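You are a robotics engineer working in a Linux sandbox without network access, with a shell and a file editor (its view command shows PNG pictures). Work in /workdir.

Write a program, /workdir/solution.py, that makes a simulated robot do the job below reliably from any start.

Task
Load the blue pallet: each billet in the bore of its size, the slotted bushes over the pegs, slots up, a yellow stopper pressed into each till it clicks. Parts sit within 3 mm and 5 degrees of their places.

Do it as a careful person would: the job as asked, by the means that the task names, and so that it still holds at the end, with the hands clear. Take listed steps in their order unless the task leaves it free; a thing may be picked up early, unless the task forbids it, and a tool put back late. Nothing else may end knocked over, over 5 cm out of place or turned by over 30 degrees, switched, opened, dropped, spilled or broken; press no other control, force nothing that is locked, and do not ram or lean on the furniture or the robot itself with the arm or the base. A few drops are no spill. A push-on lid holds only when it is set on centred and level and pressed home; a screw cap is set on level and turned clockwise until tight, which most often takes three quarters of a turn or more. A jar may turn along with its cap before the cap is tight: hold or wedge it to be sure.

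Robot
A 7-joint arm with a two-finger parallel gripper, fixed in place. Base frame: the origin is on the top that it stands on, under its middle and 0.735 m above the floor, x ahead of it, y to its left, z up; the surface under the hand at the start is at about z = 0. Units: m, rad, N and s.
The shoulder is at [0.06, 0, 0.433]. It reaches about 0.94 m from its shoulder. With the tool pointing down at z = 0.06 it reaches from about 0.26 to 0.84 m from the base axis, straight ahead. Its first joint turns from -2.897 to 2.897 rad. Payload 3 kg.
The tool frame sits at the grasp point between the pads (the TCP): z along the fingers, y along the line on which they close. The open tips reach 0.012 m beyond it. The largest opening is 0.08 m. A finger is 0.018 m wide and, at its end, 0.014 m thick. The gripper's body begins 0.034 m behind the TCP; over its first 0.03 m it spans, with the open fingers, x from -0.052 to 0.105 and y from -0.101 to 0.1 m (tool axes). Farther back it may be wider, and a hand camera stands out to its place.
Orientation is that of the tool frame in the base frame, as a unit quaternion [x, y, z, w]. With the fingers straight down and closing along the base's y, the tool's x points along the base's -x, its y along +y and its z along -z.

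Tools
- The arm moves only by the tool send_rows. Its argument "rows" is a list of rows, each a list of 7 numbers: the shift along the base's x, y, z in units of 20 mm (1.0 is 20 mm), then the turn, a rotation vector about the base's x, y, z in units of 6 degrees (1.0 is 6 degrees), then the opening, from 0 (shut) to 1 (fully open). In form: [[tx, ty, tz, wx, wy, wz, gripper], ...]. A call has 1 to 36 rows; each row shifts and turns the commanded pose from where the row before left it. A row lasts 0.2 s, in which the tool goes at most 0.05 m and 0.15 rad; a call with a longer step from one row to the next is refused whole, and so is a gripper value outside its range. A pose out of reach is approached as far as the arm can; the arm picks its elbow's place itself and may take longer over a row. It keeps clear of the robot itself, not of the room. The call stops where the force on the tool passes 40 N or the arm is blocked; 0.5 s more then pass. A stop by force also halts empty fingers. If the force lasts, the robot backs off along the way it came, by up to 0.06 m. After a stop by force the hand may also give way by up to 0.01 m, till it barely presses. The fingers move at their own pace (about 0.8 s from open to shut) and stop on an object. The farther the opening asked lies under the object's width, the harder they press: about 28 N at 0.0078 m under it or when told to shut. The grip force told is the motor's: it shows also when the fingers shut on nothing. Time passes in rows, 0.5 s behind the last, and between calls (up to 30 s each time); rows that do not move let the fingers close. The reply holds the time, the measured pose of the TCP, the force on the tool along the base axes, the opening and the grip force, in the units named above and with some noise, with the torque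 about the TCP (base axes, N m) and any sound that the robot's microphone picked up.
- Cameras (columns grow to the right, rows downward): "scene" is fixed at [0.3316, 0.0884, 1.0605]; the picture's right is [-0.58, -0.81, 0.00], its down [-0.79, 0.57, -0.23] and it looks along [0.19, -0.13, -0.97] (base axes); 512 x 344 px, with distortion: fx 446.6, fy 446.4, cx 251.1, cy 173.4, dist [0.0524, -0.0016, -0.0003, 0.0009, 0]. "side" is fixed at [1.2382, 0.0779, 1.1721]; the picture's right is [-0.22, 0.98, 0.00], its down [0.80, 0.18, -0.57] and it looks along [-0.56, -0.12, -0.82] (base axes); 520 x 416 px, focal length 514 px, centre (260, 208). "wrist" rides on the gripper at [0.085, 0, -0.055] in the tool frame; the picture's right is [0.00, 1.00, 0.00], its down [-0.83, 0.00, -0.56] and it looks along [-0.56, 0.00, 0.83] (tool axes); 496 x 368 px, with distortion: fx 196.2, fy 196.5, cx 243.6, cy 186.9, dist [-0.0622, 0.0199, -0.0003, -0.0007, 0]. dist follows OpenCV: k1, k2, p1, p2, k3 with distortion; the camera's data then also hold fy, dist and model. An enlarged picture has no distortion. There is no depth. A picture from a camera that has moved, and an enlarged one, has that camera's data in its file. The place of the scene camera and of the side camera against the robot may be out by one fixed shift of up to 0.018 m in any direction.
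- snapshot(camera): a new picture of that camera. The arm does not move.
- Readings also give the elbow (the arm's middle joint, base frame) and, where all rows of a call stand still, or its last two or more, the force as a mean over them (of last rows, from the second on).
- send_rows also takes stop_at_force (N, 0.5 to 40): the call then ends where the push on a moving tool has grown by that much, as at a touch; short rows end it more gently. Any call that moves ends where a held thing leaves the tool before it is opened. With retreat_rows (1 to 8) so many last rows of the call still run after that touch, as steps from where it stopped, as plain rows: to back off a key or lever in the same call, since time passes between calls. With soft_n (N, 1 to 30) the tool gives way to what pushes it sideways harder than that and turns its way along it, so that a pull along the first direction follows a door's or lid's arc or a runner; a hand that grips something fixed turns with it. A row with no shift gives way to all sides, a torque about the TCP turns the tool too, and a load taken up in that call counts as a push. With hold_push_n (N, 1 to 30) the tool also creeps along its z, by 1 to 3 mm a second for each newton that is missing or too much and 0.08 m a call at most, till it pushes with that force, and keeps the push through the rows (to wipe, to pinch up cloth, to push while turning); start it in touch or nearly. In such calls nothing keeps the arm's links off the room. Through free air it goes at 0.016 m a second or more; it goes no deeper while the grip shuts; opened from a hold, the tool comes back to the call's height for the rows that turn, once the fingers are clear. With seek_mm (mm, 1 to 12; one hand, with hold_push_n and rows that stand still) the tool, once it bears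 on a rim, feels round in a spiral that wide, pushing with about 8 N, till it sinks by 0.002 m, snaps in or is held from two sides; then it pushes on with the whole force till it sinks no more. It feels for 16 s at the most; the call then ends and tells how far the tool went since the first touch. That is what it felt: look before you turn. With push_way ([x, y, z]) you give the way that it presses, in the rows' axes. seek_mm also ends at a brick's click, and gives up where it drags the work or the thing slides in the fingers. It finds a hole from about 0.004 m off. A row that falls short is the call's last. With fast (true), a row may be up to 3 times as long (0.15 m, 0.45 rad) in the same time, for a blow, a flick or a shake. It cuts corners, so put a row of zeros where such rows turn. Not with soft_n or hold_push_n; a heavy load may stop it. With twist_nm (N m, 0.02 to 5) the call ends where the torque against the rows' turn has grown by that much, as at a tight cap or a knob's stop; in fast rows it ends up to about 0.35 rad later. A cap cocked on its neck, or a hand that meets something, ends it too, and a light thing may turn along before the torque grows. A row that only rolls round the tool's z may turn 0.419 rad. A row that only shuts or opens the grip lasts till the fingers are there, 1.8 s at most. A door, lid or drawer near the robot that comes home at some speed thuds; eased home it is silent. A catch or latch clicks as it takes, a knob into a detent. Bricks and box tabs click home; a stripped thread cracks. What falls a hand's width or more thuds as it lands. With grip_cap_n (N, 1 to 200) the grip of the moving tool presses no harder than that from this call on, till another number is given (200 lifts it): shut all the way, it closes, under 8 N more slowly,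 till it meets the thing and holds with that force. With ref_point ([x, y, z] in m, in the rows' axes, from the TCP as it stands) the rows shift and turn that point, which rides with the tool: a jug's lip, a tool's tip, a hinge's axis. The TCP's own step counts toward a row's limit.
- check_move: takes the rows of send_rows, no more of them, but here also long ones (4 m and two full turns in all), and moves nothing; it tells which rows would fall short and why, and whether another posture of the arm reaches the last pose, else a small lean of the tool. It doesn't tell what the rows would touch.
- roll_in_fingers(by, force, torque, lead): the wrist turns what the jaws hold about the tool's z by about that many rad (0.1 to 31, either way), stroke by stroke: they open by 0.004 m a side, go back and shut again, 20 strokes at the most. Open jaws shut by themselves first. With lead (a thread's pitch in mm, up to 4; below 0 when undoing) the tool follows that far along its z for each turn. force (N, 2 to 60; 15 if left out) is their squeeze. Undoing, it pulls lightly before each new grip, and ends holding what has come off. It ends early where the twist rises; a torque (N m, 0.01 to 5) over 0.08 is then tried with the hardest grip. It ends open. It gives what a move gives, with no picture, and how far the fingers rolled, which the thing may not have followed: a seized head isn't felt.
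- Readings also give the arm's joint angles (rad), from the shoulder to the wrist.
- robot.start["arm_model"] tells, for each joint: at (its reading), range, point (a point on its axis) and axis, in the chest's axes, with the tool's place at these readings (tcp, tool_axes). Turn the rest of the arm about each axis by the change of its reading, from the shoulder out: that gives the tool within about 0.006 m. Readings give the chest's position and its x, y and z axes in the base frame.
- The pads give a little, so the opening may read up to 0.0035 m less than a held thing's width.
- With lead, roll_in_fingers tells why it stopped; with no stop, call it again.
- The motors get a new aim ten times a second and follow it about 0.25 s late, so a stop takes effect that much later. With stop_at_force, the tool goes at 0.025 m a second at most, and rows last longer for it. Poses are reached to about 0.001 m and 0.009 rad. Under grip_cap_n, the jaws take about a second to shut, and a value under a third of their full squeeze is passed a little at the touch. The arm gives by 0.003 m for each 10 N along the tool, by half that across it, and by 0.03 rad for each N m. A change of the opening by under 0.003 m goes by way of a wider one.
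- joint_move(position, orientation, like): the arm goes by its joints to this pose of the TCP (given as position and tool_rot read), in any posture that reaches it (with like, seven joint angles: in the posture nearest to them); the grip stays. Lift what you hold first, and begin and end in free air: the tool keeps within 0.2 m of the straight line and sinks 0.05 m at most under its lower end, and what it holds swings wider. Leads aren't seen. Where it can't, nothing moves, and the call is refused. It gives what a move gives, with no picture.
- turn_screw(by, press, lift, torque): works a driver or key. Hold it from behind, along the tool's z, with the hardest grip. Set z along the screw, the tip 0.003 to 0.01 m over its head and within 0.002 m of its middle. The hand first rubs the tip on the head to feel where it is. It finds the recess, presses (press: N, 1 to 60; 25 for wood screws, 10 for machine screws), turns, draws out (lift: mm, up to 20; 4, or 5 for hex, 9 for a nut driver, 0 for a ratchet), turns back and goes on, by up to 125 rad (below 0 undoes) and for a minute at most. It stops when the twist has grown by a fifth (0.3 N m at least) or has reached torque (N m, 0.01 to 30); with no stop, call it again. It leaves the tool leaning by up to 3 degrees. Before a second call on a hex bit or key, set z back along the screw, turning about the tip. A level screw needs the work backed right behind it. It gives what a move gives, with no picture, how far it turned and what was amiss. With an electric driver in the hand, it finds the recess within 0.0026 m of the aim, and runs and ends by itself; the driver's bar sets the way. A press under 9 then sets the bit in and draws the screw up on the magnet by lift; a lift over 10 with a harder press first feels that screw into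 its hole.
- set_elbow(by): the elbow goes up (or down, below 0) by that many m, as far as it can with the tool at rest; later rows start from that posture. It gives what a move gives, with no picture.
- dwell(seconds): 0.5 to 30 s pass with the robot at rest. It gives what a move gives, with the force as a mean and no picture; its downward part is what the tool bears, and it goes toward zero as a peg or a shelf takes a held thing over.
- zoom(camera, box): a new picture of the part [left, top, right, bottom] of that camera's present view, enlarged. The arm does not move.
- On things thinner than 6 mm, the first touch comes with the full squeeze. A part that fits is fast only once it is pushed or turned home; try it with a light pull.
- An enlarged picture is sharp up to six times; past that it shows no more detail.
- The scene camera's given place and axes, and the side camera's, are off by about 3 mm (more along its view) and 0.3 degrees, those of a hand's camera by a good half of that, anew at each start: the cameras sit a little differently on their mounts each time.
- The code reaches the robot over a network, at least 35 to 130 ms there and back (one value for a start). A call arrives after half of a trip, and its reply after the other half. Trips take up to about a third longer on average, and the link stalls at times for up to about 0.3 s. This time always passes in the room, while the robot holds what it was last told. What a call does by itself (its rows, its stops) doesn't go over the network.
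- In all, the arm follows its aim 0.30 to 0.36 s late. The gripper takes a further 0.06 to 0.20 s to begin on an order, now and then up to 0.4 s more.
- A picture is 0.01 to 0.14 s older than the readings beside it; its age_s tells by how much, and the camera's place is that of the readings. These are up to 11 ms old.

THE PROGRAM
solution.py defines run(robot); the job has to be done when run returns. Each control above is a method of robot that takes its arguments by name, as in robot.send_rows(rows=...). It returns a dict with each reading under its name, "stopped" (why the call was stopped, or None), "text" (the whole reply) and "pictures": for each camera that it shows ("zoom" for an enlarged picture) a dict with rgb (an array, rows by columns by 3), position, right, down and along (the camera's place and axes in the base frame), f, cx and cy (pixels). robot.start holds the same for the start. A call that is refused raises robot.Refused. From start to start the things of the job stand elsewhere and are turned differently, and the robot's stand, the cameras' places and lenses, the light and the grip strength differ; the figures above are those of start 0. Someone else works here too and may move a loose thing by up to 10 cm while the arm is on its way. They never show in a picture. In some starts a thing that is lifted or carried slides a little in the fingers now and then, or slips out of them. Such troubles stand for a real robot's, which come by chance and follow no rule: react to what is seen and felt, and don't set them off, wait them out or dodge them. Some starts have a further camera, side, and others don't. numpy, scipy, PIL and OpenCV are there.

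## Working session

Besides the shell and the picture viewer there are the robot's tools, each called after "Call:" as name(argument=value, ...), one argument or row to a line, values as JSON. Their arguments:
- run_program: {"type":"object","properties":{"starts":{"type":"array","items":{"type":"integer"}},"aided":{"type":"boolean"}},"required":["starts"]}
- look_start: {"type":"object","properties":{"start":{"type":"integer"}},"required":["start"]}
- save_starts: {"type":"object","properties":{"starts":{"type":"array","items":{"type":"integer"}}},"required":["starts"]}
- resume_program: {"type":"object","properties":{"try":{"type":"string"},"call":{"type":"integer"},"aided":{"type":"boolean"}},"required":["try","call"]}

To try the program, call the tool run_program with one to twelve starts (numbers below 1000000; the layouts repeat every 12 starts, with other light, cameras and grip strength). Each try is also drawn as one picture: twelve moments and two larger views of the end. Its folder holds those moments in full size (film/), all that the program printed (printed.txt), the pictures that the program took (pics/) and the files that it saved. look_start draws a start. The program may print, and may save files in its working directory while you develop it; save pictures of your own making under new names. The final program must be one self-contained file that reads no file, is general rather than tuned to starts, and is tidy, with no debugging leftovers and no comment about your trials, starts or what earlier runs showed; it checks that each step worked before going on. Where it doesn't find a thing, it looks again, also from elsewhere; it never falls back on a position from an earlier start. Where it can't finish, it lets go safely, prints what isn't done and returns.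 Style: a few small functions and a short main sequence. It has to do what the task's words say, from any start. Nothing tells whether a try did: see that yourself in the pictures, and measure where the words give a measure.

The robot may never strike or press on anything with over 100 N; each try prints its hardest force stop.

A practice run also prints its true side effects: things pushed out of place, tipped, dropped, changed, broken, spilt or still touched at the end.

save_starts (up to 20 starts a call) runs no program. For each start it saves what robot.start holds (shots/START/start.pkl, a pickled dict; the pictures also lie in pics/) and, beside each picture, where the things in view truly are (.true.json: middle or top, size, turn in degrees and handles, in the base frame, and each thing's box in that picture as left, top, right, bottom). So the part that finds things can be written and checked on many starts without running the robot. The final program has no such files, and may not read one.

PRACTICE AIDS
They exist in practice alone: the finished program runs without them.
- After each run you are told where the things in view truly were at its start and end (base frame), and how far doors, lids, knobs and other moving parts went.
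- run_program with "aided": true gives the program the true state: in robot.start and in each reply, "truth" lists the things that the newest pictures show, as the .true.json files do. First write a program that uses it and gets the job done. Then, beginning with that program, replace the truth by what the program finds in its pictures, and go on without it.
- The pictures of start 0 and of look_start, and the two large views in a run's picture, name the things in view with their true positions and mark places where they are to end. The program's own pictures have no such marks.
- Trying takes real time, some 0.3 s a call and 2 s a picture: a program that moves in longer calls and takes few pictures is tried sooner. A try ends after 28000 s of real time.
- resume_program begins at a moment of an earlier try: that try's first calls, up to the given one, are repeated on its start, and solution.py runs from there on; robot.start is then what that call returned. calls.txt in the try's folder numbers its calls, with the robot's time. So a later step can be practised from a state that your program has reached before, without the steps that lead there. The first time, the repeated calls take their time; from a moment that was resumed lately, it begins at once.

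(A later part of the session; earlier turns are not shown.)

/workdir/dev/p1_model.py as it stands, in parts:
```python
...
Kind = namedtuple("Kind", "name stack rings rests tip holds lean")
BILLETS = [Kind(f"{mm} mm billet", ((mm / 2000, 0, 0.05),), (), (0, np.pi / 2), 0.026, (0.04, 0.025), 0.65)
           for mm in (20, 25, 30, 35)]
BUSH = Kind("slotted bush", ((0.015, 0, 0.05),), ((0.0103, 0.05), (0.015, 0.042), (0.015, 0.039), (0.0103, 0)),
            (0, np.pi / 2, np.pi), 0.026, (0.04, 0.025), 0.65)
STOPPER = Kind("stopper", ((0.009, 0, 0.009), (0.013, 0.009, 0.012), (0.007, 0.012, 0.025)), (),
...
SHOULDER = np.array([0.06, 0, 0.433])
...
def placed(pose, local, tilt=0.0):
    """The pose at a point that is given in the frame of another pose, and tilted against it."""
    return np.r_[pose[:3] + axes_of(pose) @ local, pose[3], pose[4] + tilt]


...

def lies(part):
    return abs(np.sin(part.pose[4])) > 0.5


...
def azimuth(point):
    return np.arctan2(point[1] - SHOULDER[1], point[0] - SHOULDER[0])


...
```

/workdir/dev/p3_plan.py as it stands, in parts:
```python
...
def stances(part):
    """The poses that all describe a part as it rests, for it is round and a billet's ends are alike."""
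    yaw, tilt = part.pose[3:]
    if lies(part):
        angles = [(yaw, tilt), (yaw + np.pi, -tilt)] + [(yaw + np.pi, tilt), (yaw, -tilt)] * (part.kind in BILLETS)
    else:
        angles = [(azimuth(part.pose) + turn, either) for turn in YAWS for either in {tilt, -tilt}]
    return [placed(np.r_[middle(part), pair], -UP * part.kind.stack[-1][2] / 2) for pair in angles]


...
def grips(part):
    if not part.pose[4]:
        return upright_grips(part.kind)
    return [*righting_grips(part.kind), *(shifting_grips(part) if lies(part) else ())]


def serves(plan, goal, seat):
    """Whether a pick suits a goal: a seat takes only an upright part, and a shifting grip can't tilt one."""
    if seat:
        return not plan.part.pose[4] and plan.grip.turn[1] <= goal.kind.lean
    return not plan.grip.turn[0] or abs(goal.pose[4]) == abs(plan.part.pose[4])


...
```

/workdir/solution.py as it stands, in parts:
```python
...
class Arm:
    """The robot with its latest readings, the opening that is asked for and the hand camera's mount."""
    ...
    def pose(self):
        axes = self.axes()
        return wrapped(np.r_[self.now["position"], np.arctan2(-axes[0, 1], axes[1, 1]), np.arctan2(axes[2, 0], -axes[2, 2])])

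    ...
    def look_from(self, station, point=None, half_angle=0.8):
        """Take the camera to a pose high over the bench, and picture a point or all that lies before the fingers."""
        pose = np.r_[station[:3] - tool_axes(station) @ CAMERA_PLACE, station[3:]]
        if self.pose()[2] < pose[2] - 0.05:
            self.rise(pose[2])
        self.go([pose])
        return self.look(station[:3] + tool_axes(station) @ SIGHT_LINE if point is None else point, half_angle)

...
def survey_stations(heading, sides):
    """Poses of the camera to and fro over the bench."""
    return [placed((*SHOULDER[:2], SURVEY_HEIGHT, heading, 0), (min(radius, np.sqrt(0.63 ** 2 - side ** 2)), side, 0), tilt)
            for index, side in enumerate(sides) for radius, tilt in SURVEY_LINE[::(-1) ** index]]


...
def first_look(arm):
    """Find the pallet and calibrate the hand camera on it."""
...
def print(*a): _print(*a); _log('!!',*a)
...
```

```bash
cd /workdir; for s in 2 6 10; do echo "--- $s"; grep -n -B3 "slipped" runs/017_start$s/log.txt | grep -v "^--" | cut -c1-230; done
```

```text
--- 2
305-  #179 t565 send 1 {} [0.3223, -0.2849, 0.0404] w 0.0298 F [0.9, -1.3, 0.5] J [-0.2, 0.8, -0.3, 2.5, 1.1, -0.1, 0.6]  
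306-best_route ('z', [175, 175, 175, 175, 155, 155, 155, 155, 155, 155, 124, 89, 89, 89, 89, 89, 89, 89, 89, 87, 88, 88, 88, 88, 88, 88, 75, 75, 75, 83, 83, 60], 'strain 0.80') (0.4s)
307-  #180 t568 send 36 {} [0.3279, -0.2786, 0.1684] w 0.0001 F [-0.4, 0.3, -0.3] J [0.6, 0.5, -1.1, 2.7, 0.8, 0.3, 1.0]  STOP stopped in row 8: the held thing left the tool; the commanded pose is now the measured one
308:!! Looking again: the part has slipped out of the fingers
481-  #293 t883 send 1 {} [0.3753, -0.1242, 0.0225] w 0.0242 F [-0.8, -0.1, -0.7] J [-0.5, 0.7, 0.2, 2.7, 0.4, -0.3, -0.6]  
482-best_route ('z', [71, 81, 81, 81, 81, 81, 81, 66, 97, 97, 97, 97, 74, 64, 64, 64, 64, 41, 41, 58, 58, 58, 41], 'strain 0.83') (0.3s)
483-  #294 t885 send 30 {} [0.3819, -0.1258, 0.072] w 0.0002 F [0.0, -0.6, 0.4] J [-0.4, 0.5, 0.1, 2.7, 0.5, -0.1, -0.6]  STOP stopped in row 5: the held thing left the tool; the commanded pose is now the measured one
484:!! Looking again: the part has slipped out of the fingers
--- 6
152-  #94 t253 send 1 {} [0.6794, -0.0149, 0.0397] w 0.0347 F [-0.3, -0.6, 1.2] J [-0.0, 1.0, -0.0, 1.5, 0.0, 1.0, -0.0]  
153-best_route ('z', [74, 74, 74, 59, 115, 117, 117, 59], 'strain 0.65') (0.3s)
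154-  #95 t256 send 14 {} [0.6552, -0.089, 0.0962] w 0.0 F [-0.4, -0.4, 1.2] J [-0.1, 0.8, -0.0, 1.7, -0.1, 1.0, -0.2]  STOP stopped in row 13: the held thing left the tool; the commanded pose is now the measured one
155:!! Looking again: the part has slipped out of the fingers
341-  #217 t597 send 1 {} [0.4341, -0.1339, 0.0378] w 0.0288 F [-0.2, -0.8, 0.1] J [-0.4, 0.7, -0.0, 2.6, -0.1, -0.1, 0.1]  
342-best_route ('z', [149, 149, 57, 59, 85, 107, 107, 107, 107, 109], 'strain 0.79') (0.3s)
343-  #218 t600 send 20 {} [0.4305, -0.1173, 0.1391] w 0.0002 F [-0.1, -0.2, -0.7] J [-0.4, 0.3, 0.1, 2.7, -0.1, 0.1, 0.1]  STOP stopped in row 9: the held thing left the tool; the commanded pose is now the measured one
344:!! Looking again: the part has slipped out of the fingers
--- 10
114-  #73 t178 send 1 {} [0.6888, -0.1744, 0.0407] w 0.0294 F [0.8, -0.7, -0.3] J [0.1, 1.0, -0.3, 1.7, 0.5, 0.4, 0.3]  
115-best_route ('z', [144, 144, 144, 144, 109, 82, 80, 59, 59, 59, 59, 60], 'strain 0.67') (0.3s)
116-  #74 t181 send 22 {} [0.6207, -0.1226, 0.1198] w 0.0002 F [-0.3, 0.8, -0.5] J [0.2, 0.7, -0.3, 2.1, 0.5, 0.3, 0.3] thud STOP stopped in row 13: the held thing left the tool; the commanded pose is now the measured one
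117:!! Looking again: the part has slipped out of the fingers
158-  #106 t232 send 1 {} [0.5983, -0.226, 0.0202] w 0.0295 F [-0.2, 1.0, 0.8] J [0.1, 1.2, -0.3, 1.4, -0.4, 1.2, -0.7]  
159-best_route ('z', [197, 197, 191, 116, 116, 116, 107, 88, 89, 89, 89, 88, 87, 84, 82, 70, 86, 86, 66], 'strain 0.86') (0.3s)
160-  #107 t235 send 36 {} [0.6095, -0.2021, 0.1954] w 0.0 F [0.1, 0.4, -0.2] J [0.2, 0.8, -0.4, 1.6, -0.4, 1.3, -0.7]  STOP stopped in row 11: the held thing left the tool; the commanded pose is now the measured one
161:!! Looking again: the part has slipped out of the fingers
292-  #191 t425 send 1 {} [0.2249, -0.0572, 0.041] w 0.0293 F [-0.4, 0.2, 0.2] J [0.0, 0.6, -0.2, 2.8, 0.5, 0.4, -0.4]  
293-best_route ('z', [75, 75, 88, 88, 110, 110, 110, 110, 88, 88, 88, 110, 110, 110, 110, 110, 110, 110, 110, 88, 88, 60, 60, 60, 60], 'strain 0.81') (0.4s)
294-  #192 t428 send 32 {} [0.3044, -0.0794, 0.1016] w 0.0003 F [-0.5, 0.0, -0.7] J [0.1, 0.4, -0.4, 2.7, 0.3, 0.7, -0.2]  STOP stopped in row 8: the held thing left the tool; the commanded pose is now the measured one
295:!! Looking again: the part has slipped out of the fingers
393-  #258 t610 send 3 {'soft_n': 20, 'stop_at_force': 6} [0.6584, -0.0356, 0.0611] w 0.0288 F [0.4, -0.9, 0.1] J [0.2, 1.1, -0.1, 1.3, -0.3, 1.4, -0.5]  STOP stopped in row 2: the force on the tool changed by as much as was asked
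394-best_route ('z', [60, 60, 60, 60, 64, 88, 88, 88, 85, 85, 85, 85, 85, 85, 85, 61, 89, 89, 89, 89, 131, 131, 131, 60], 'strain 0.81') (0.4s)
395-  #259 t615 send 32 {} [0.4248, -0.1835, 0.0707] w 0.0001 F [0.1, -0.1, 0.1] J [0.1, 0.7, -0.3, 2.2, -0.5, 0.8, -0.4]  STOP stopped in row 22: the held thing left the tool; the commanded pose is now the measured one
396:!! Looking again: the part has slipped out of the fingers
1153-  #800 t1549 send 1 {} [0.444, -0.2283, 0.0205] w 0.0497 F [-0.7, -0.4, 0.0] J [-0.5, 0.7, -0.0, 2.4, 0.1, 0.0, 0.6]  
1154-best_route ('z', [100, 102, 110, 110, 110, 97, 62, 61, 61, 61, 54, 41, 41, 41, 41, 41, 41], 'strain 0.66') (0.3s)
1155-  #801 t1551 send 22 {} [0.473, -0.2158, 0.1102] w 0.0001 F [-0.1, 1.0, 0.0] J [-0.4, 0.5, -0.1, 2.5, 0.1, 0.2, 0.6]  STOP stopped in row 8: the held thing left the tool; the commanded pose is now the measured one
1156:!! Looking again: the part has slipped out of the fingers
```

```bash
cd /workdir; f(){ grep -v "^  #\|track_pallet\|^next_plan\|best_route" $1; }; echo "--- 2"; f runs/017_start2/log.txt | sed -n '/== stopper/,$p' | grep -v "is_home (np.True" | sed -n '13,34p' | cut -c1-330; echo "--- 5";  f runs/017_start5/log.txt | grep -A22 "False_, '35'" | grep -v "is_home (np.True" | head -16 | cut -c1-330; echo '--- 8'; f runs/017_start8/log.txt | grep -B8 -m1 "cost 45" | cut -c1-400
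```

```text
--- 2
best_parts [('st[0.448, 0.005, 0.029, 0.0, -0.0]', 0.0, 0), ('st[0.507, 0.007, 0.029, -0.0, -0.0]', 0.0, 0), ('st[0.507, 0.009, 0.029, 0.0, -0.0]', 0.0, 0)] (0.0s)
inspect (array([ 0.4752, -0.0247,  0.0286]), []) (2.0s)
best_parts [('st[0.634, -0.064, 0.029, -0.0, -0.0]', 0.0, 0), ('st[0.626, 0.01, 0.029, 0.0, -0.0]', 0.0, 0), ('st[0.636, -0.049, 0.029, -0.0, 0.0]', 0.0, 0)] (0.0s)
inspect (array([ 0.6052, -0.0244,  0.0286]), []) (2.3s)
best_parts [('st[0.387, -0.043, 0.001, -0.0, -0.0]', 0.9, 95), ('st[0.387, -0.043, 0.026, -0.0, 3.142]', 0.83, 85), ('st[0.381, -0.032, 0.009, 5.23, 1.13]', 0.43, 6)] (0.0s)
inspect (array([ 0.3858, -0.0428,  0.0006]), ['st[0.387, -0.043, 0.001, -0.0, -0.0]']) (1.4s)
survey (['st[0.525, -0.145, 0.001, -0.0, 0.0]', 'st[0.566, -0.237, 0.001, -0.0, 0.0]', 'st[0.387, -0.043, 0.001, -0.0, -0.0]'], 'MISSING', []) (8.5s)
== stopper cost 4.53 [ 0.5657 -0.2374  0.0006 -1.486   0.    ] grip [ 0.  0. 21.] [0. 0.] [ 0.7818  0.0012  0.0006 -1.5691  0.    ] STAGE (25.9s)
refine st [-1.3  0.4 -0.   0.  -0. ] 0.92/56 flipped 0.64/26 est-true [ 0.4 -0.   0.1]
held_part ('grip [-0.5 -0.1 22. ] [0.  1.6]', 'was', 'grip [ 0.  0. 21.] [0. 0.]', 0.78, 'est-true [ 0.4 -1.3 -0.8]') (0.0s)
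lower ('rise -1.0', False) (0.0s)
== stopper cost 0.79 [0.7818 0.0012 0.0006 0.0017 0.    ] grip [ 0.   0.  25.5] [0. 0.] [ 0.5092 -0.0576  0.0696 -0.1276 -0.    ] SEAT (11.7s)
refine st [ 0.3  1.  -0.   0.  -0. ] 0.87/50 flipped 0.62/23 est-true [-0.8  0.3  0.1]
held_part ('grip [-0.9 -0.  26.3] [0.  1.4]', 'was', 'grip [ 0.   0.  25.5] [0. 0.]', 0.76, 'est-true [ 1.   0.2 -0.1]') (0.0s)
lower ('rise -1.0', True) (0.0s)
== stopper cost 4.55 [ 0.5254 -0.1449  0.0006  1.269  -0.    ] grip [ 0.  0. 21.] [0. 0.] [0.7778 0.0012 0.0004 1.3107 0.    ] STAGE (13.8s)
refine st [-1.   0.1 -0.   0.  -0. ] 0.89/52 flipped 0.75/38 est-true [-0.6 -0.8  0.1]
held_part ('grip [-1.2 -0.1 21.8] [0.  1.6]', 'was', 'grip [ 0.  0. 21.] [0. 0.]', 0.83, 'est-true [-0.2  0.9 -0.9]') (0.0s)
lower ('rise -0.7', False) (0.0s)
== stopper cost 0.79 [0.7778 0.0012 0.0004 0.0017 0.    ] grip [ 0.   0.  25.5] [0. 0.] [ 0.5706 -0.0572  0.0694 -0.1116 -0.    ] SEAT (5.1s)
refine st [ 0.8 -1.3 -0.   0.  -0. ] 0.88/51 flipped 0.75/38 est-true [-0.4 -0.  -0.1]
held_part ('grip [-1.2 -0.  25.9] [0.  1.3]', 'was', 'grip [ 0.   0.  25.5] [0. 0.]', 0.75, 'est-true [ 1.4 -0.  -0.2]') (0.0s)
--- 5
is_home (np.False_, '35', 'views', 4, 'sup 0.84', 'off', [-0.1, 0.2, 2.6]) (0.6s)
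suspects [[0.425, -0.025, 0.028], [0.555, -0.025, 0.028], [0.124, -0.255, 0.0], [0.116, -0.119, 0.0], [0.348, -0.243, 0.0], [0.7, -0.291, 0.0], [0.112, 0.229, 0.0], [0.704, -0.255, 0.0]] (0.0s)
best_parts [('30[0.397, -0.058, 0.028, -0.0, 0.0]', 0.82, 70), ('30[0.459, -0.057, 0.028, 0.0, -0.0]', 0.83, 66), ('30[0.457, 0.004, 0.028, -0.0, -0.0]', 0.0, 0)] (0.0s)
inspect (array([ 0.4251, -0.0249,  0.028 ]), []) (1.4s)
best_parts [('30[0.521, -0.058, 0.028, -0.0, 0.0]', 0.83, 89), ('35[0.583, 0.005, 0.009, 0.003, -0.0]', 0.95, 82), ('30[0.521, 0.005, 0.008, 0.003, -0.0]', 0.94, 72)] (0.0s)
inspect (array([ 0.5551, -0.0245,  0.028 ]), ['35[0.583, 0.005, 0.009, 0.003, -0.0]', '30[0.521, 0.005, 0.008, 0.003, -0.0]']) (2.4s)
survey (['35[0.583, 0.005, 0.009, 0.003, -0.0]', '30[0.521, 0.005, 0.008, 0.003, -0.0]'], 'MISSING', []) (7.1s)
== 30 mm billet cost 6.41 [ 0.5211  0.005   0.008  -1.0363  0.    ] grip [-2.4  0.  45.5] [  0. -24.] [ 0.732  -0.0108  0.     -1.0633  0.    ] STAGE (7.9s)
refine 30 [ 0.2  0.4 -0.   0.   0. ] 0.89/37  est-true [ 0.3  0.4 -0. ]
held_part ('grip [-3.  -0.3 46. ] [  0. -24.]', 'was', 'grip [-2.4  0.  45.5] [  0. -24.]', 0.85, 'est-true [0.7 0.3 0.2]') (0.0s)
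lower ('rise 0.0', False) (0.0s)
== 30 mm billet cost 2.09 [ 0.732  -0.0108  0.     -0.0161  0.    ] grip [ 0.   0.  40.4] [ 0. 20.] [ 0.5211  0.0054  0.008   1.5824 -0.    ] SEAT (0.8s)
refine 30 [ 0.8  1.2 -0.   0.   0. ] 0.88/55  est-true [-0.2  0.4  0. ]
held_part ('grip [-0.  -0.4 41.5] [ 0.  20.3]', 'was', 'grip [ 0.   0.  40.4] [ 0. 20.]', 0.8, 'est-true [-0.4  0.4 -1.6]') (0.0s)
lower ('rise -1.0', False) (0.0s)
--- 8
refine sl [ 0.5  1.1 -0.   0.  -0. ] 0.83/86 flipped 0.80/79 est-true [ 0.3 -0.6 -0.7]
held_part ('grip [-0.9  0.3 39.9] [ 0. -0.]', 'was', 'grip [ 0.  0. 38.] [0. 0.]', 0.73, 'est-true [ 1.1 -0.  -1.9]') (0.0s)
lower ('rise -0.9', False) (0.0s)
is_home (np.True_, 'sl', 'views', 1, 'sup 0.82', 'off', [0.5, 0.3, -1.0]) (0.2s)
== slotted bush cost 49.66 [0.1627 0.199  0.0488 0.309  3.1416] grip [-3.9  0.  20.4] [   0. -140.] [0.5308 0.3342 0.0491 1.9264 3.1416] STAGE (9.0s)
refine sl [-0.1 -0.4 -0.   0.   0. ] 0.85/35 flipped 0.86/36 est-true [ 0.5  0.6 -1.2]
held_part ('grip [-4.4  0.3 17.9] [   0.  -139.4]', 'was', 'grip [-3.9  0.  20.4] [   0. -140.]', 0.82, 'est-true [ 0.2 -0.  -3.9]') (0.0s)
lower ('rise -2.8', False) (0.0s)
== slotted bush cost 45.41 [ 0.5308  0.3342  0.0491 -0.6916  3.1416] grip [-6.9  0.  21. ] [   0. -120.] [ 0.5505  0.3496  0.0141 -2.4826  1.5708] STAGE (6.1s)
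```

```bash
cd /workdir; f(){ grep -v "^  #\|track_pallet\|^next_plan\|best_route" $1; }; f runs/017_start10/log.txt | grep -v "is_home (np.True\|^suspects" | sed -n '11,75p' | cut -c1-300 | sed 's/^survey.*\(.\{130\}\)$/survey ..\1/'
```

```text
== 25 mm billet cost 3.01 [ 0.4292 -0.1876 -0.0002 -0.4702 -0.    ] grip [ 0.  0. 40.] [ 0. -8.] [ 0.61   -0.147   0.0004 -0.523   0.    ] STAGE (16.8s)
refine 25 [ 0.7  0.5 -0.   0.   0. ] 0.93/57  est-true [ 0.9 -0.1 -0.2]
held_part ('grip [-0.9 -0.1 39.9] [ 0.  -8.8]', 'was', 'grip [ 0.  0. 40.] [ 0. -8.]', 0.88, 'est-true [ 0.9 -0.8  0.3]') (0.0s)
lower ('rise -0.1', False) (0.0s)
== 25 mm billet cost 0.50 [ 0.61   -0.147   0.0004 -0.2612  0.    ] grip [ 0.  0. 38.] [0. 0.] [ 0.4088  0.0048  0.0084 -0.248   0.    ] SEAT (0.6s)
refine 25 [ 0.2  0.4 -0.   0.   0. ] 0.90/54  est-true [0.2 0.4 0.4]
held_part ('grip [-0.7 -0.2 38. ] [ 0.  -1.2]', 'was', 'grip [ 0.  0. 38.] [0. 0.]', 0.86, 'est-true [ 1.4 -0.4 -0.6]') (0.0s)
lower ('rise -0.4', False) (0.0s)
== 30 mm billet cost 3.06 [ 0.6887 -0.1751 -0.0002 -0.7952 -0.    ] grip [ 0.  0. 40.] [ 0. -8.] [ 0.65   -0.007   0.0006 -0.7973  0.    ] STAGE (9.3s)
refine 30 [ 0.4  0.6 -0.   0.   0. ] 0.91/62  est-true [ 0.1  0.5 -0.2]
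!! Looking again: the part has slipped out of the fingers
best_parts [('30[0.564, -0.258, 0.015, 0.725, 1.571]', 0.79, 75), ('30[0.602, -0.225, 0.015, 3.866, 1.571]', 0.79, 75), ('30[0.598, -0.22, 0.015, 3.819, 1.571]', 0.61, 40)] (0.0s)
inspect (array([ 0.59  , -0.215 ,  0.0004]), ['30[0.564, -0.258, 0.015, 0.725, 1.571]']) (0.6s)
survey ..133, 0.0, -0.0, -0.0]', 'st[0.499, -0.164, 0.0, -0.0, 0.0]', 'st[0.553, -0.146, 0.0, 0.0, 0.0]', 'st[0.229, 0.021, 0.0, 0.0, 0.0]'
== 30 mm billet cost 14.18 [ 0.5645 -0.2577  0.0154  0.725   1.5708] grip [-5.1  0.  46.1] [  0. -40.] [ 0.654  -0.007   0.0004  1.0354  0.    ] STAGE (3.5s)
refine 30 [-0.1  0.2 -0.   9.3  0. ] 0.80/48  est-true [-0.1  0.2  0.4]
!! Looking again: the part has slipped out of the fingers
best_parts [('30[0.409, 0.005, 0.028, 0.0, 0.0]', 0.0, 0), ('30[0.355, -0.057, 0.028, -0.0, 0.0]', 0.0, 0), ('30[0.352, 0.004, 0.028, 0.0, 0.0]', 0.0, 0)] (0.0s)
inspect (array([ 0.3751, -0.0253,  0.0283]), []) (0.9s)
best_parts [('30[0.472, 0.004, 0.028, 0.0, 0.0]', 0.0, 0), ('30[0.527, -0.055, 0.028, 0.0, -0.0]', 0.0, 0), ('30[0.532, -0.057, 0.028, -0.0, -0.0]', 0.0, 0)] (0.0s)
inspect (array([ 0.5051, -0.0251,  0.0283]), []) (1.2s)
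best_parts [('30[0.598, -0.213, 0.0, 0.0, 0.0]', 0.84, 92), ('30[0.533, -0.142, 0.0, 0.0, 0.0]', 0.0, 0), ('30[0.471, 0.005, 0.008, 0.001, -0.0]', 0.0, 0)] (0.0s)
inspect (array([ 0.598 , -0.211 ,  0.0003]), ['30[0.598, -0.213, 0.0, 0.0, 0.0]']) (0.7s)
survey ..0.134, 0.0, 0.0, -0.0]', 'st[0.229, 0.021, 0.0, -0.0, -0.0]', 'sl[0.161, -0.063, 0.0, 0.0, -0.0]', 'st[0.499, -0.164, 0.0, 0.0, 0.
== 30 mm billet cost 3.05 [ 0.5976 -0.213   0.0003  0.1463  0.    ] grip [ 0.  0. 40.] [ 0. -4.] [ 0.61   -0.147   0.0003  0.2624  0.    ] STAGE (13.2s)
refine 30 [-0.2 -0.1 -0.   0.   0. ] 0.87/56  est-true [-0.6 -0.1  0.3]
held_part ('grip [-1.9 -0.2 40.8] [ 0.  -5.2]', 'was', 'grip [ 0.  0. 40.] [ 0. -4.]', 0.84, 'est-true [ 1.3  0.7 -0.6]') (0.0s)
lower ('rise -0.5', False) (0.0s)
== 30 mm billet cost 0.50 [ 0.61   -0.147   0.0003 -0.2612  0.    ] grip [ 0.  0. 38.] [0. 0.] [ 0.4711  0.0048  0.0083 -0.2501  0.    ] SEAT (0.8s)
refine 30 [-1.3  0.5 -0.   0.  -0. ] 0.87/57  est-true [-0.3  0.5  0.3]
held_part ('grip [-1.   0.1 39.3] [ 0.  -0.7]', 'was', 'grip [ 0.  0. 38.] [0. 0.]', 0.85, 'est-true [ 0.9 -0.4  0. ]') (0.0s)
lower ('rise -0.4', False) (0.0s)
== 35 mm billet cost 3.03 [ 0.6641 -0.1068  0.0003 -0.1749 -0.    ] grip [ 0.  0. 40.] [  0. -16.] [ 0.662  -0.127   0.0003 -0.2079  0.    ] STAGE (14.2s)
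refine 35 [-0.2  0.3 -0.   0.   0. ] 0.90/65  est-true [-0.1  0.6  0.3]
held_part ('grip [-0.7 -0.4 40.6] [  0.  -16.3]', 'was', 'grip [ 0.  0. 40.] [  0. -16.]', 0.92, 'est-true [0.9 0.5 0.3]') (0.0s)
lower ('rise 0.0', False) (0.0s)
== 35 mm billet cost 0.52 [ 0.662  -0.127   0.0003 -0.2079  0.    ] grip [ 0.  0. 38.] [0. 0.] [ 0.5326  0.0049  0.0083 -0.5131 -0.    ] SEAT (0.7s)
refine 35 [-0.2 -0.4 -0.   0.  -0. ] 0.91/65  est-true [-0.3  0.6  0.3]
held_part ('grip [-1.3 -0.2 38.1] [ 0. -1.]', 'was', 'grip [ 0.  0. 38.] [0. 0.]', 0.87, 'est-true [ 0.8  0.5 -0.1]') (0.0s)
lower ('rise 0.1', False) (0.0s)
== slotted bush cost 2.66 [ 0.2244 -0.0579  0.0003 -0.3385  0.    ] grip [ 0.  0. 40.] [ 0. 36.] [ 0.658  -0.007   0.0001 -0.2735  0.    ] STAGE (43.8s)
refine sl [-0.2  1.3 -0.   0.  -0. ] 0.93/41 flipped 0.89/38 est-true [0.2 0.5 0.3]
!! Looking again: the part has slipped out of the fingers
best_parts [('sl[0.409, 0.004, 0.078, 0.0, 3.142]', 0.47, 24), ('sl[0.408, 0.005, 0.028, 0.0, -0.0]', 0.41, 2), ('sl[0.471, -0.058, 0.028, -0.0, -0.0]', 0.0, 0)] (0.0s)
inspect (array([ 0.3752, -0.025 ,  0.0282]), []) (1.7s)
best_parts [('sl[0.472, 0.006, 0.028, -0.0, -0.0]', 0.54, 40), ('sl[0.472, 0.007, 0.078, 0.0, 3.142]', 0.55, 38), ('sl[0.468, 0.041, 0.043, 4.766, 1.571]', 0.45, 11)] (0.0s)
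inspect (array([ 0.5052, -0.0251,  0.0282]), []) (1.5s)
best_parts [('sl[0.231, -0.047, 0.015, 1.704, 1.571]', 0.75, 123), ('sl[0.224, 0.003, 0.015, 4.85, 1.571]', 0.62, 79), ('sl[0.236, -0.046, 0.015, 1.678, 1.571]', 0.6, 71)] (0.0s)
inspect (array([ 0.234 , -0.039 ,  0.0002]), ['sl[0.231, -0.047, 0.015, 1.704, 1.571]']) (1.0s)
survey ...164, 0.0, -0.0, 0.0]', 'sl[0.161, -0.062, 0.0, -0.0, -0.0]', 'st[0.229, 0.021, 0.0, 0.0, 0.0]', 'sl[0.231, -0.047, 0.015, 1.704, 
== slotted bush cost 2.76 [0.4367 0.0794 0.0002 1.5167 0.    ] grip [ 0.  0. 40.] [0. 8.] [ 0.658  -0.007   0.0002  1.5591  0.    ] STAGE (36.8s)
refine sl [-0.5 -0.7 -0.   0.  -0. ] 0.80/78 flipped 0.80/78 est-true [ 0.2 -0.3  0.2]
held_part ('grip [-0.5 -0.  40.2] [0.  9.1]', 'was', 'grip [ 0.  0. 40.] [0. 8.]', 0.73, 'est-true [-0.5  0.1 -0.7]') (0.0s)
lower ('rise -0.6', False) (0.0s)
== slotted bush cost 0.15 [ 0.658  -0.007   0.0002 -0.0117  0.    ] grip [ 0.   0.  39.4] [ 0. 10.] [ 0.3472 -0.058   0.0282  0.0624 -0.    ] SEAT (18.8s)
refine sl [ 0.5  0.1 -0.   0.  -0. ] 0.79/77 flipped 0.80/77 est-true [-0.5  0.1  0.2]
held_part ('grip [-0.7 -0.1 39.8] [ 0. 11.]', 'was', 'grip [ 0.   0.  39.4] [ 0. 10.]', 0.69, 'est-true [ 0.   0.1 -0.9]') (0.0s)
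lower ('rise -0.6', False) (0.0s)
== slotted bush cost 2.66 [ 0.295  -0.1855  0.0002  0.6407 -0.    ] grip [ 0.  0. 40.] [ 0. 44.] [ 0.658  -0.035   0.0003  0.7269  0.    ] STAGE (21.3s)
refine sl [-0.  -1.2 -0.   0.   0. ] 0.83/72 flipped 0.82/68 est-true [ 0.  -1.7  0.2]
held_part ('grip [ 0.5 -0.3 50.1] [ 0.  44.4]', 'was', 'grip [ 0.  0. 40.] [ 0. 44.]', 0.71, 'est-true [-0.3  0.4 11.1]') (0.0s)
!! Looking again: the part has slipped out of the fingers
best_parts [('st[0.424, -0.179, 0.017, 6.14, 1.98]', 0.76, 76), ('st[0.428, -0.179, 0.025, 0.0, 3.142]', 0.56, 31), ('st[0.445, -0.182, 0.008, 2.957, 1.13]', 0.54, 28)] (0.0s)
inspect (array([ 0.434 , -0.179 ,  0.0002]), ['st[0.424, -0.179, 0.017, 6.14, 1.98]']) (2.8s)
best_parts [('st[0.536, -0.153, 0.017, 3.648, 1.98]', 0.79, 83), ('st[0.533, -0.154, 0.025, -0.0, 3.142]', 0.63, 46), ('st[0.52, -0.164, 0.008, 0.682, 1.13]', 0.54, 29)] (0.0s)
```

```bash
cd /workdir; f(){ grep -v "^  #\|track_pallet\|^next_plan\|best_route" $1; }; f runs/017_start10/log.txt | grep -v "is_home (np.True\|^suspects\|^best_parts\|^inspect.*\[\])" | grep -B3 "no longer\|NO PLAN" | cut -c1-260 | sed 's/^survey.*\(.\{130\}\)$/survey ..\1/' | head -50; echo; f runs/017_start2/log.txt | grep "NO PLAN"; f runs/017_start6/log.txt | grep -B3 "missed the\|no longer"| cut -c1-260
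```

```text
lower ('rise 1.5', False) (0.0s)
== slotted bush cost 10.47 [ 0.6492 -0.4519  0.0002  1.1783 -0.    ] grip [ 2.2  0.  42. ] [ 0. 48.] [ 0.658  -0.007   0.0004  1.2973  0.    ] STAGE (6.0s)
refine sl [ 2.5 -1.6 -0.   0.  -0. ] 0.00/0 flipped 0.00/0 est-true [-8.3 46.5 -4.8]
!! Looking again: the slotted bush is no longer where it was
--
survey ..23, -0.179, 0.017, 6.131, 1.98]', 'sl[0.231, -0.046, 0.015, 1.721, 1.571]', 'sl[0.649, -0.451, 0.0, -0.0, 0.0]'], 'MISSING', []) (
== slotted bush cost 10.71 [ 0.6493 -0.4507  0.0001  1.1797  0.    ] grip [ 4.2  0.  44.3] [ 0. 44.] [ 0.658  -0.007   0.0001  1.2973  0.    ] STAGE (6.8s)
refine sl [1.5 0.5 0.  0.  0. ] 0.00/0 flipped 0.00/0 est-true [-9.2 49.8 -4.9]
!! Looking again: the slotted bush is no longer where it was
--
inspect (array([ 0.434 , -0.179 ,  0.0008]), ['st[0.423, -0.178, 0.018, 6.125, 1.98]']) (3.0s)
inspect (array([ 0.226 , -0.035 ,  0.0008]), ['sl[0.231, -0.047, 0.016, 1.719, 1.571]']) (1.1s)
survey .., 1.98]', 'st[0.423, -0.178, 0.018, 6.125, 1.98]', 'sl[0.231, -0.047, 0.016, 1.719, 1.571]'], 'MISSING', ['slotted bush']) (19.1s)
== NO PLAN slotted bush (0.4s)
== NO PLAN slotted bush (0.4s)
--
lower ('rise -0.3', False) (0.0s)
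== 25 mm billet cost 22.57 [ 0.4564 -0.1881  0.0129  0.4526 -1.5708] grip [ 7.4  0.  43. ] [ 0. 68.] [ 0.658  -0.007   0.0004  1.2973  0.    ] STAGE (4.5s)
refine 25 [ 0.8 -1.4  0.  30.9  0. ] 0.17/-24  est-true [-9.9 28.  -2.1]
!! Looking again: the 25 mm billet is no longer where it was
--
refine 25 [ 0.7 -0.3 -0.   0.  -0. ] 0.88/52  est-true [-0.3 -0.3  0.2]
held_part ('grip [-0.   0.  39.6] [ 0.  10.3]', 'was', 'grip [ 0.   0.  39.4] [ 0. 10.]', 0.81, 'est-true [-0.   0.3 -0.5]') (0.0s)
lower ('rise -0.4', False) (0.0s)
== NO PLAN 30 mm billet (0.5s)
== slotted bush cost 2.56 [0.4703 0.0047 0.0198 0.0115 0.    ] grip [ 0.  0. 40.] [ 0. -4.] [ 0.658  -0.007   0.0005 -0.0117  0.    ] STAGE (17.1s)
refine sl [ 0.1  0.3 -0.   0.  -0. ] 0.41/1 flipped 0.40/0 est-true [-0.5  0.1 11.8]
!! Looking again: the slotted bush is no longer where it was
--
lower ('rise 1.4', False) (0.0s)
== slotted bush cost 10.09 [ 0.6489 -0.4507  0.0007  1.1794 -0.    ] grip [ 2.2  0.  42. ] [ 0. 48.] [ 0.662  -0.131   0.0006  1.0947  0.    ] STAGE (5.7s)
refine sl [ 2.9 -1.8  0.   0.  -0. ] 0.00/0 flipped 0.00/0 est-true [-8.2 47.5 -4.3]
!! Looking again: the slotted bush is no longer where it was

== NO PLAN stopper (4.5s)
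== NO PLAN stopper (4.2s)
== NO PLAN stopper (4.1s)
is_home (np.True_, '35', 'views', 1, 'sup 0.87', 'off', [0.3, -0.3, -0.8]) (0.1s)
== slotted bush cost 2.65 [ 0.4468 -0.1264  0.     -0.3159  0.    ] grip [ 0.  0. 40.] [ 0. -4.] [ 0.6341 -0.0249 -0.0003 -0.3052  0.    ] STAGE (45.5s)
refine sl [2.1 0.6 0.  0.  0. ] 0.00/0 flipped 0.00/0 est-true [-85.1  -1.8  12. ]
!! Looking again: the slotted bush is no longer where it was
--
is_home (np.True_, 'st', 'views', 1, 'sup 0.87', 'off', [-0.1, 0.1, -0.1]) (0.1s)
== stopper cost 4.81 [ 0.5365 -0.0773  0.0001  1.41    0.    ] grip [-1.7  0.  22.8] [  0. -12.] [ 0.6541 -0.0929 -0.0006  1.1539  0.    ] STAGE (17.3s)
refine st [-0.2 -0.9 -0.   0.  -0. ] 0.86/51 flipped 0.48/9 est-true [-0.6 -1.2 -0.4]
!! Looking again: the fingers missed the stopper
```

```bash
cd /workdir; cat > dev/exp3.py <<'E'

import pickle
def run(robot):
    fix=lambda v:{k:([tuple(b) for b in x] if k=='blinds' else x) for k,x in vars(v).items() if k not in('smooth','slopes')}
    arm=Arm(robot); keep={}
    pv=pallet_views
    def spy(*a):
        keep['pallet_views']=pv(*a); return keep['pallet_views']
    globals()['pallet_views']=spy
    bench=first_look(arm); out={'pallet':bench.pallet,'pv':[fix(v) for v in keep['pallet_views']]}
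    h=azimuth(bench.pallet)
    st=survey_stations(h,(0.3,0.1,-0.1,-0.3)); out['st']=st
    out['views']=[]
    for s in st:
        try: out['views'].append(fix(arm.look_from(s)))
        except Surprise as e: print(s,e); out['views'].append(None)
    out['oblique']=[]
    for yaw,side in ((np.pi/2,-0.3),(-np.pi/2,0.3)):
        for r in (0.3,0.52):
            s=placed((*SHOULDER[:2],0.36,h,0),(r,side,0)); s[3]+=yaw; s[4]=-0.25
            try: out['oblique'].append(fix(arm.look_from(s)))
            except Surprise as e: print(s,e)
    pickle.dump(out,open('survey.pkl','wb'))
E
python3 - <<'E'
import re
p='/workdir/dev/p1_model.py'; s=open(p).read()
s=s.replace('''def lies(part):''','''def upright(part):
    return abs(part.pose[4]) < 0.1


def lies(part):''')
s=s.replace("            (0, np.pi / 2, np.pi), 0.026, (0.04, 0.025), 0.65)","            (0, np.pi / 2), 0.026, (0.04, 0.025), 0.65)")
open(p,'w').write(s)
p='/workdir/dev/p3_plan.py'; s=open(p).read()
s=s.replace("    if not part.pose[4]:\n","    if upright(part):\n").replace("return not plan.part.pose[4] and","return upright(plan.part) and")
s=s.replace("abs(goal.pose[4]) == abs(plan.part.pose[4])","np.isclose(abs(goal.pose[4]), abs(plan.part.pose[4]))")
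s=s.replace("for either in {tilt, -tilt}]","for either in ((0,) if upright(part) else (np.pi, -np.pi))]")
open(p,'w').write(s)
E
grep -n "pose\[4\]" dev/p3_plan.py; cat dev/p[1-5]_*.py dev/exp3.py > solution.py
```

```text
89:    return max(abs(span - 0.47) / 0.245, abs(bend - 1.3) / 1.75, abs(roll) / 2.62, abs(pose[4]) / 1.35)
157:    length, rest = part.kind.stack[-1][2], part.pose[4]
174:    return not plan.grip.turn[0] or np.isclose(abs(goal.pose[4]), abs(plan.part.pose[4]))
225:    for tilt in [tilt for tilt in part.kind.rests if tilt < abs(part.pose[4]) + (-0.1 if staged else 0.1)]:
240:    for part in sorted([part for part in bench.parts if part.kind is seat.kind], key=lambda part: abs(part.pose[4])):
```

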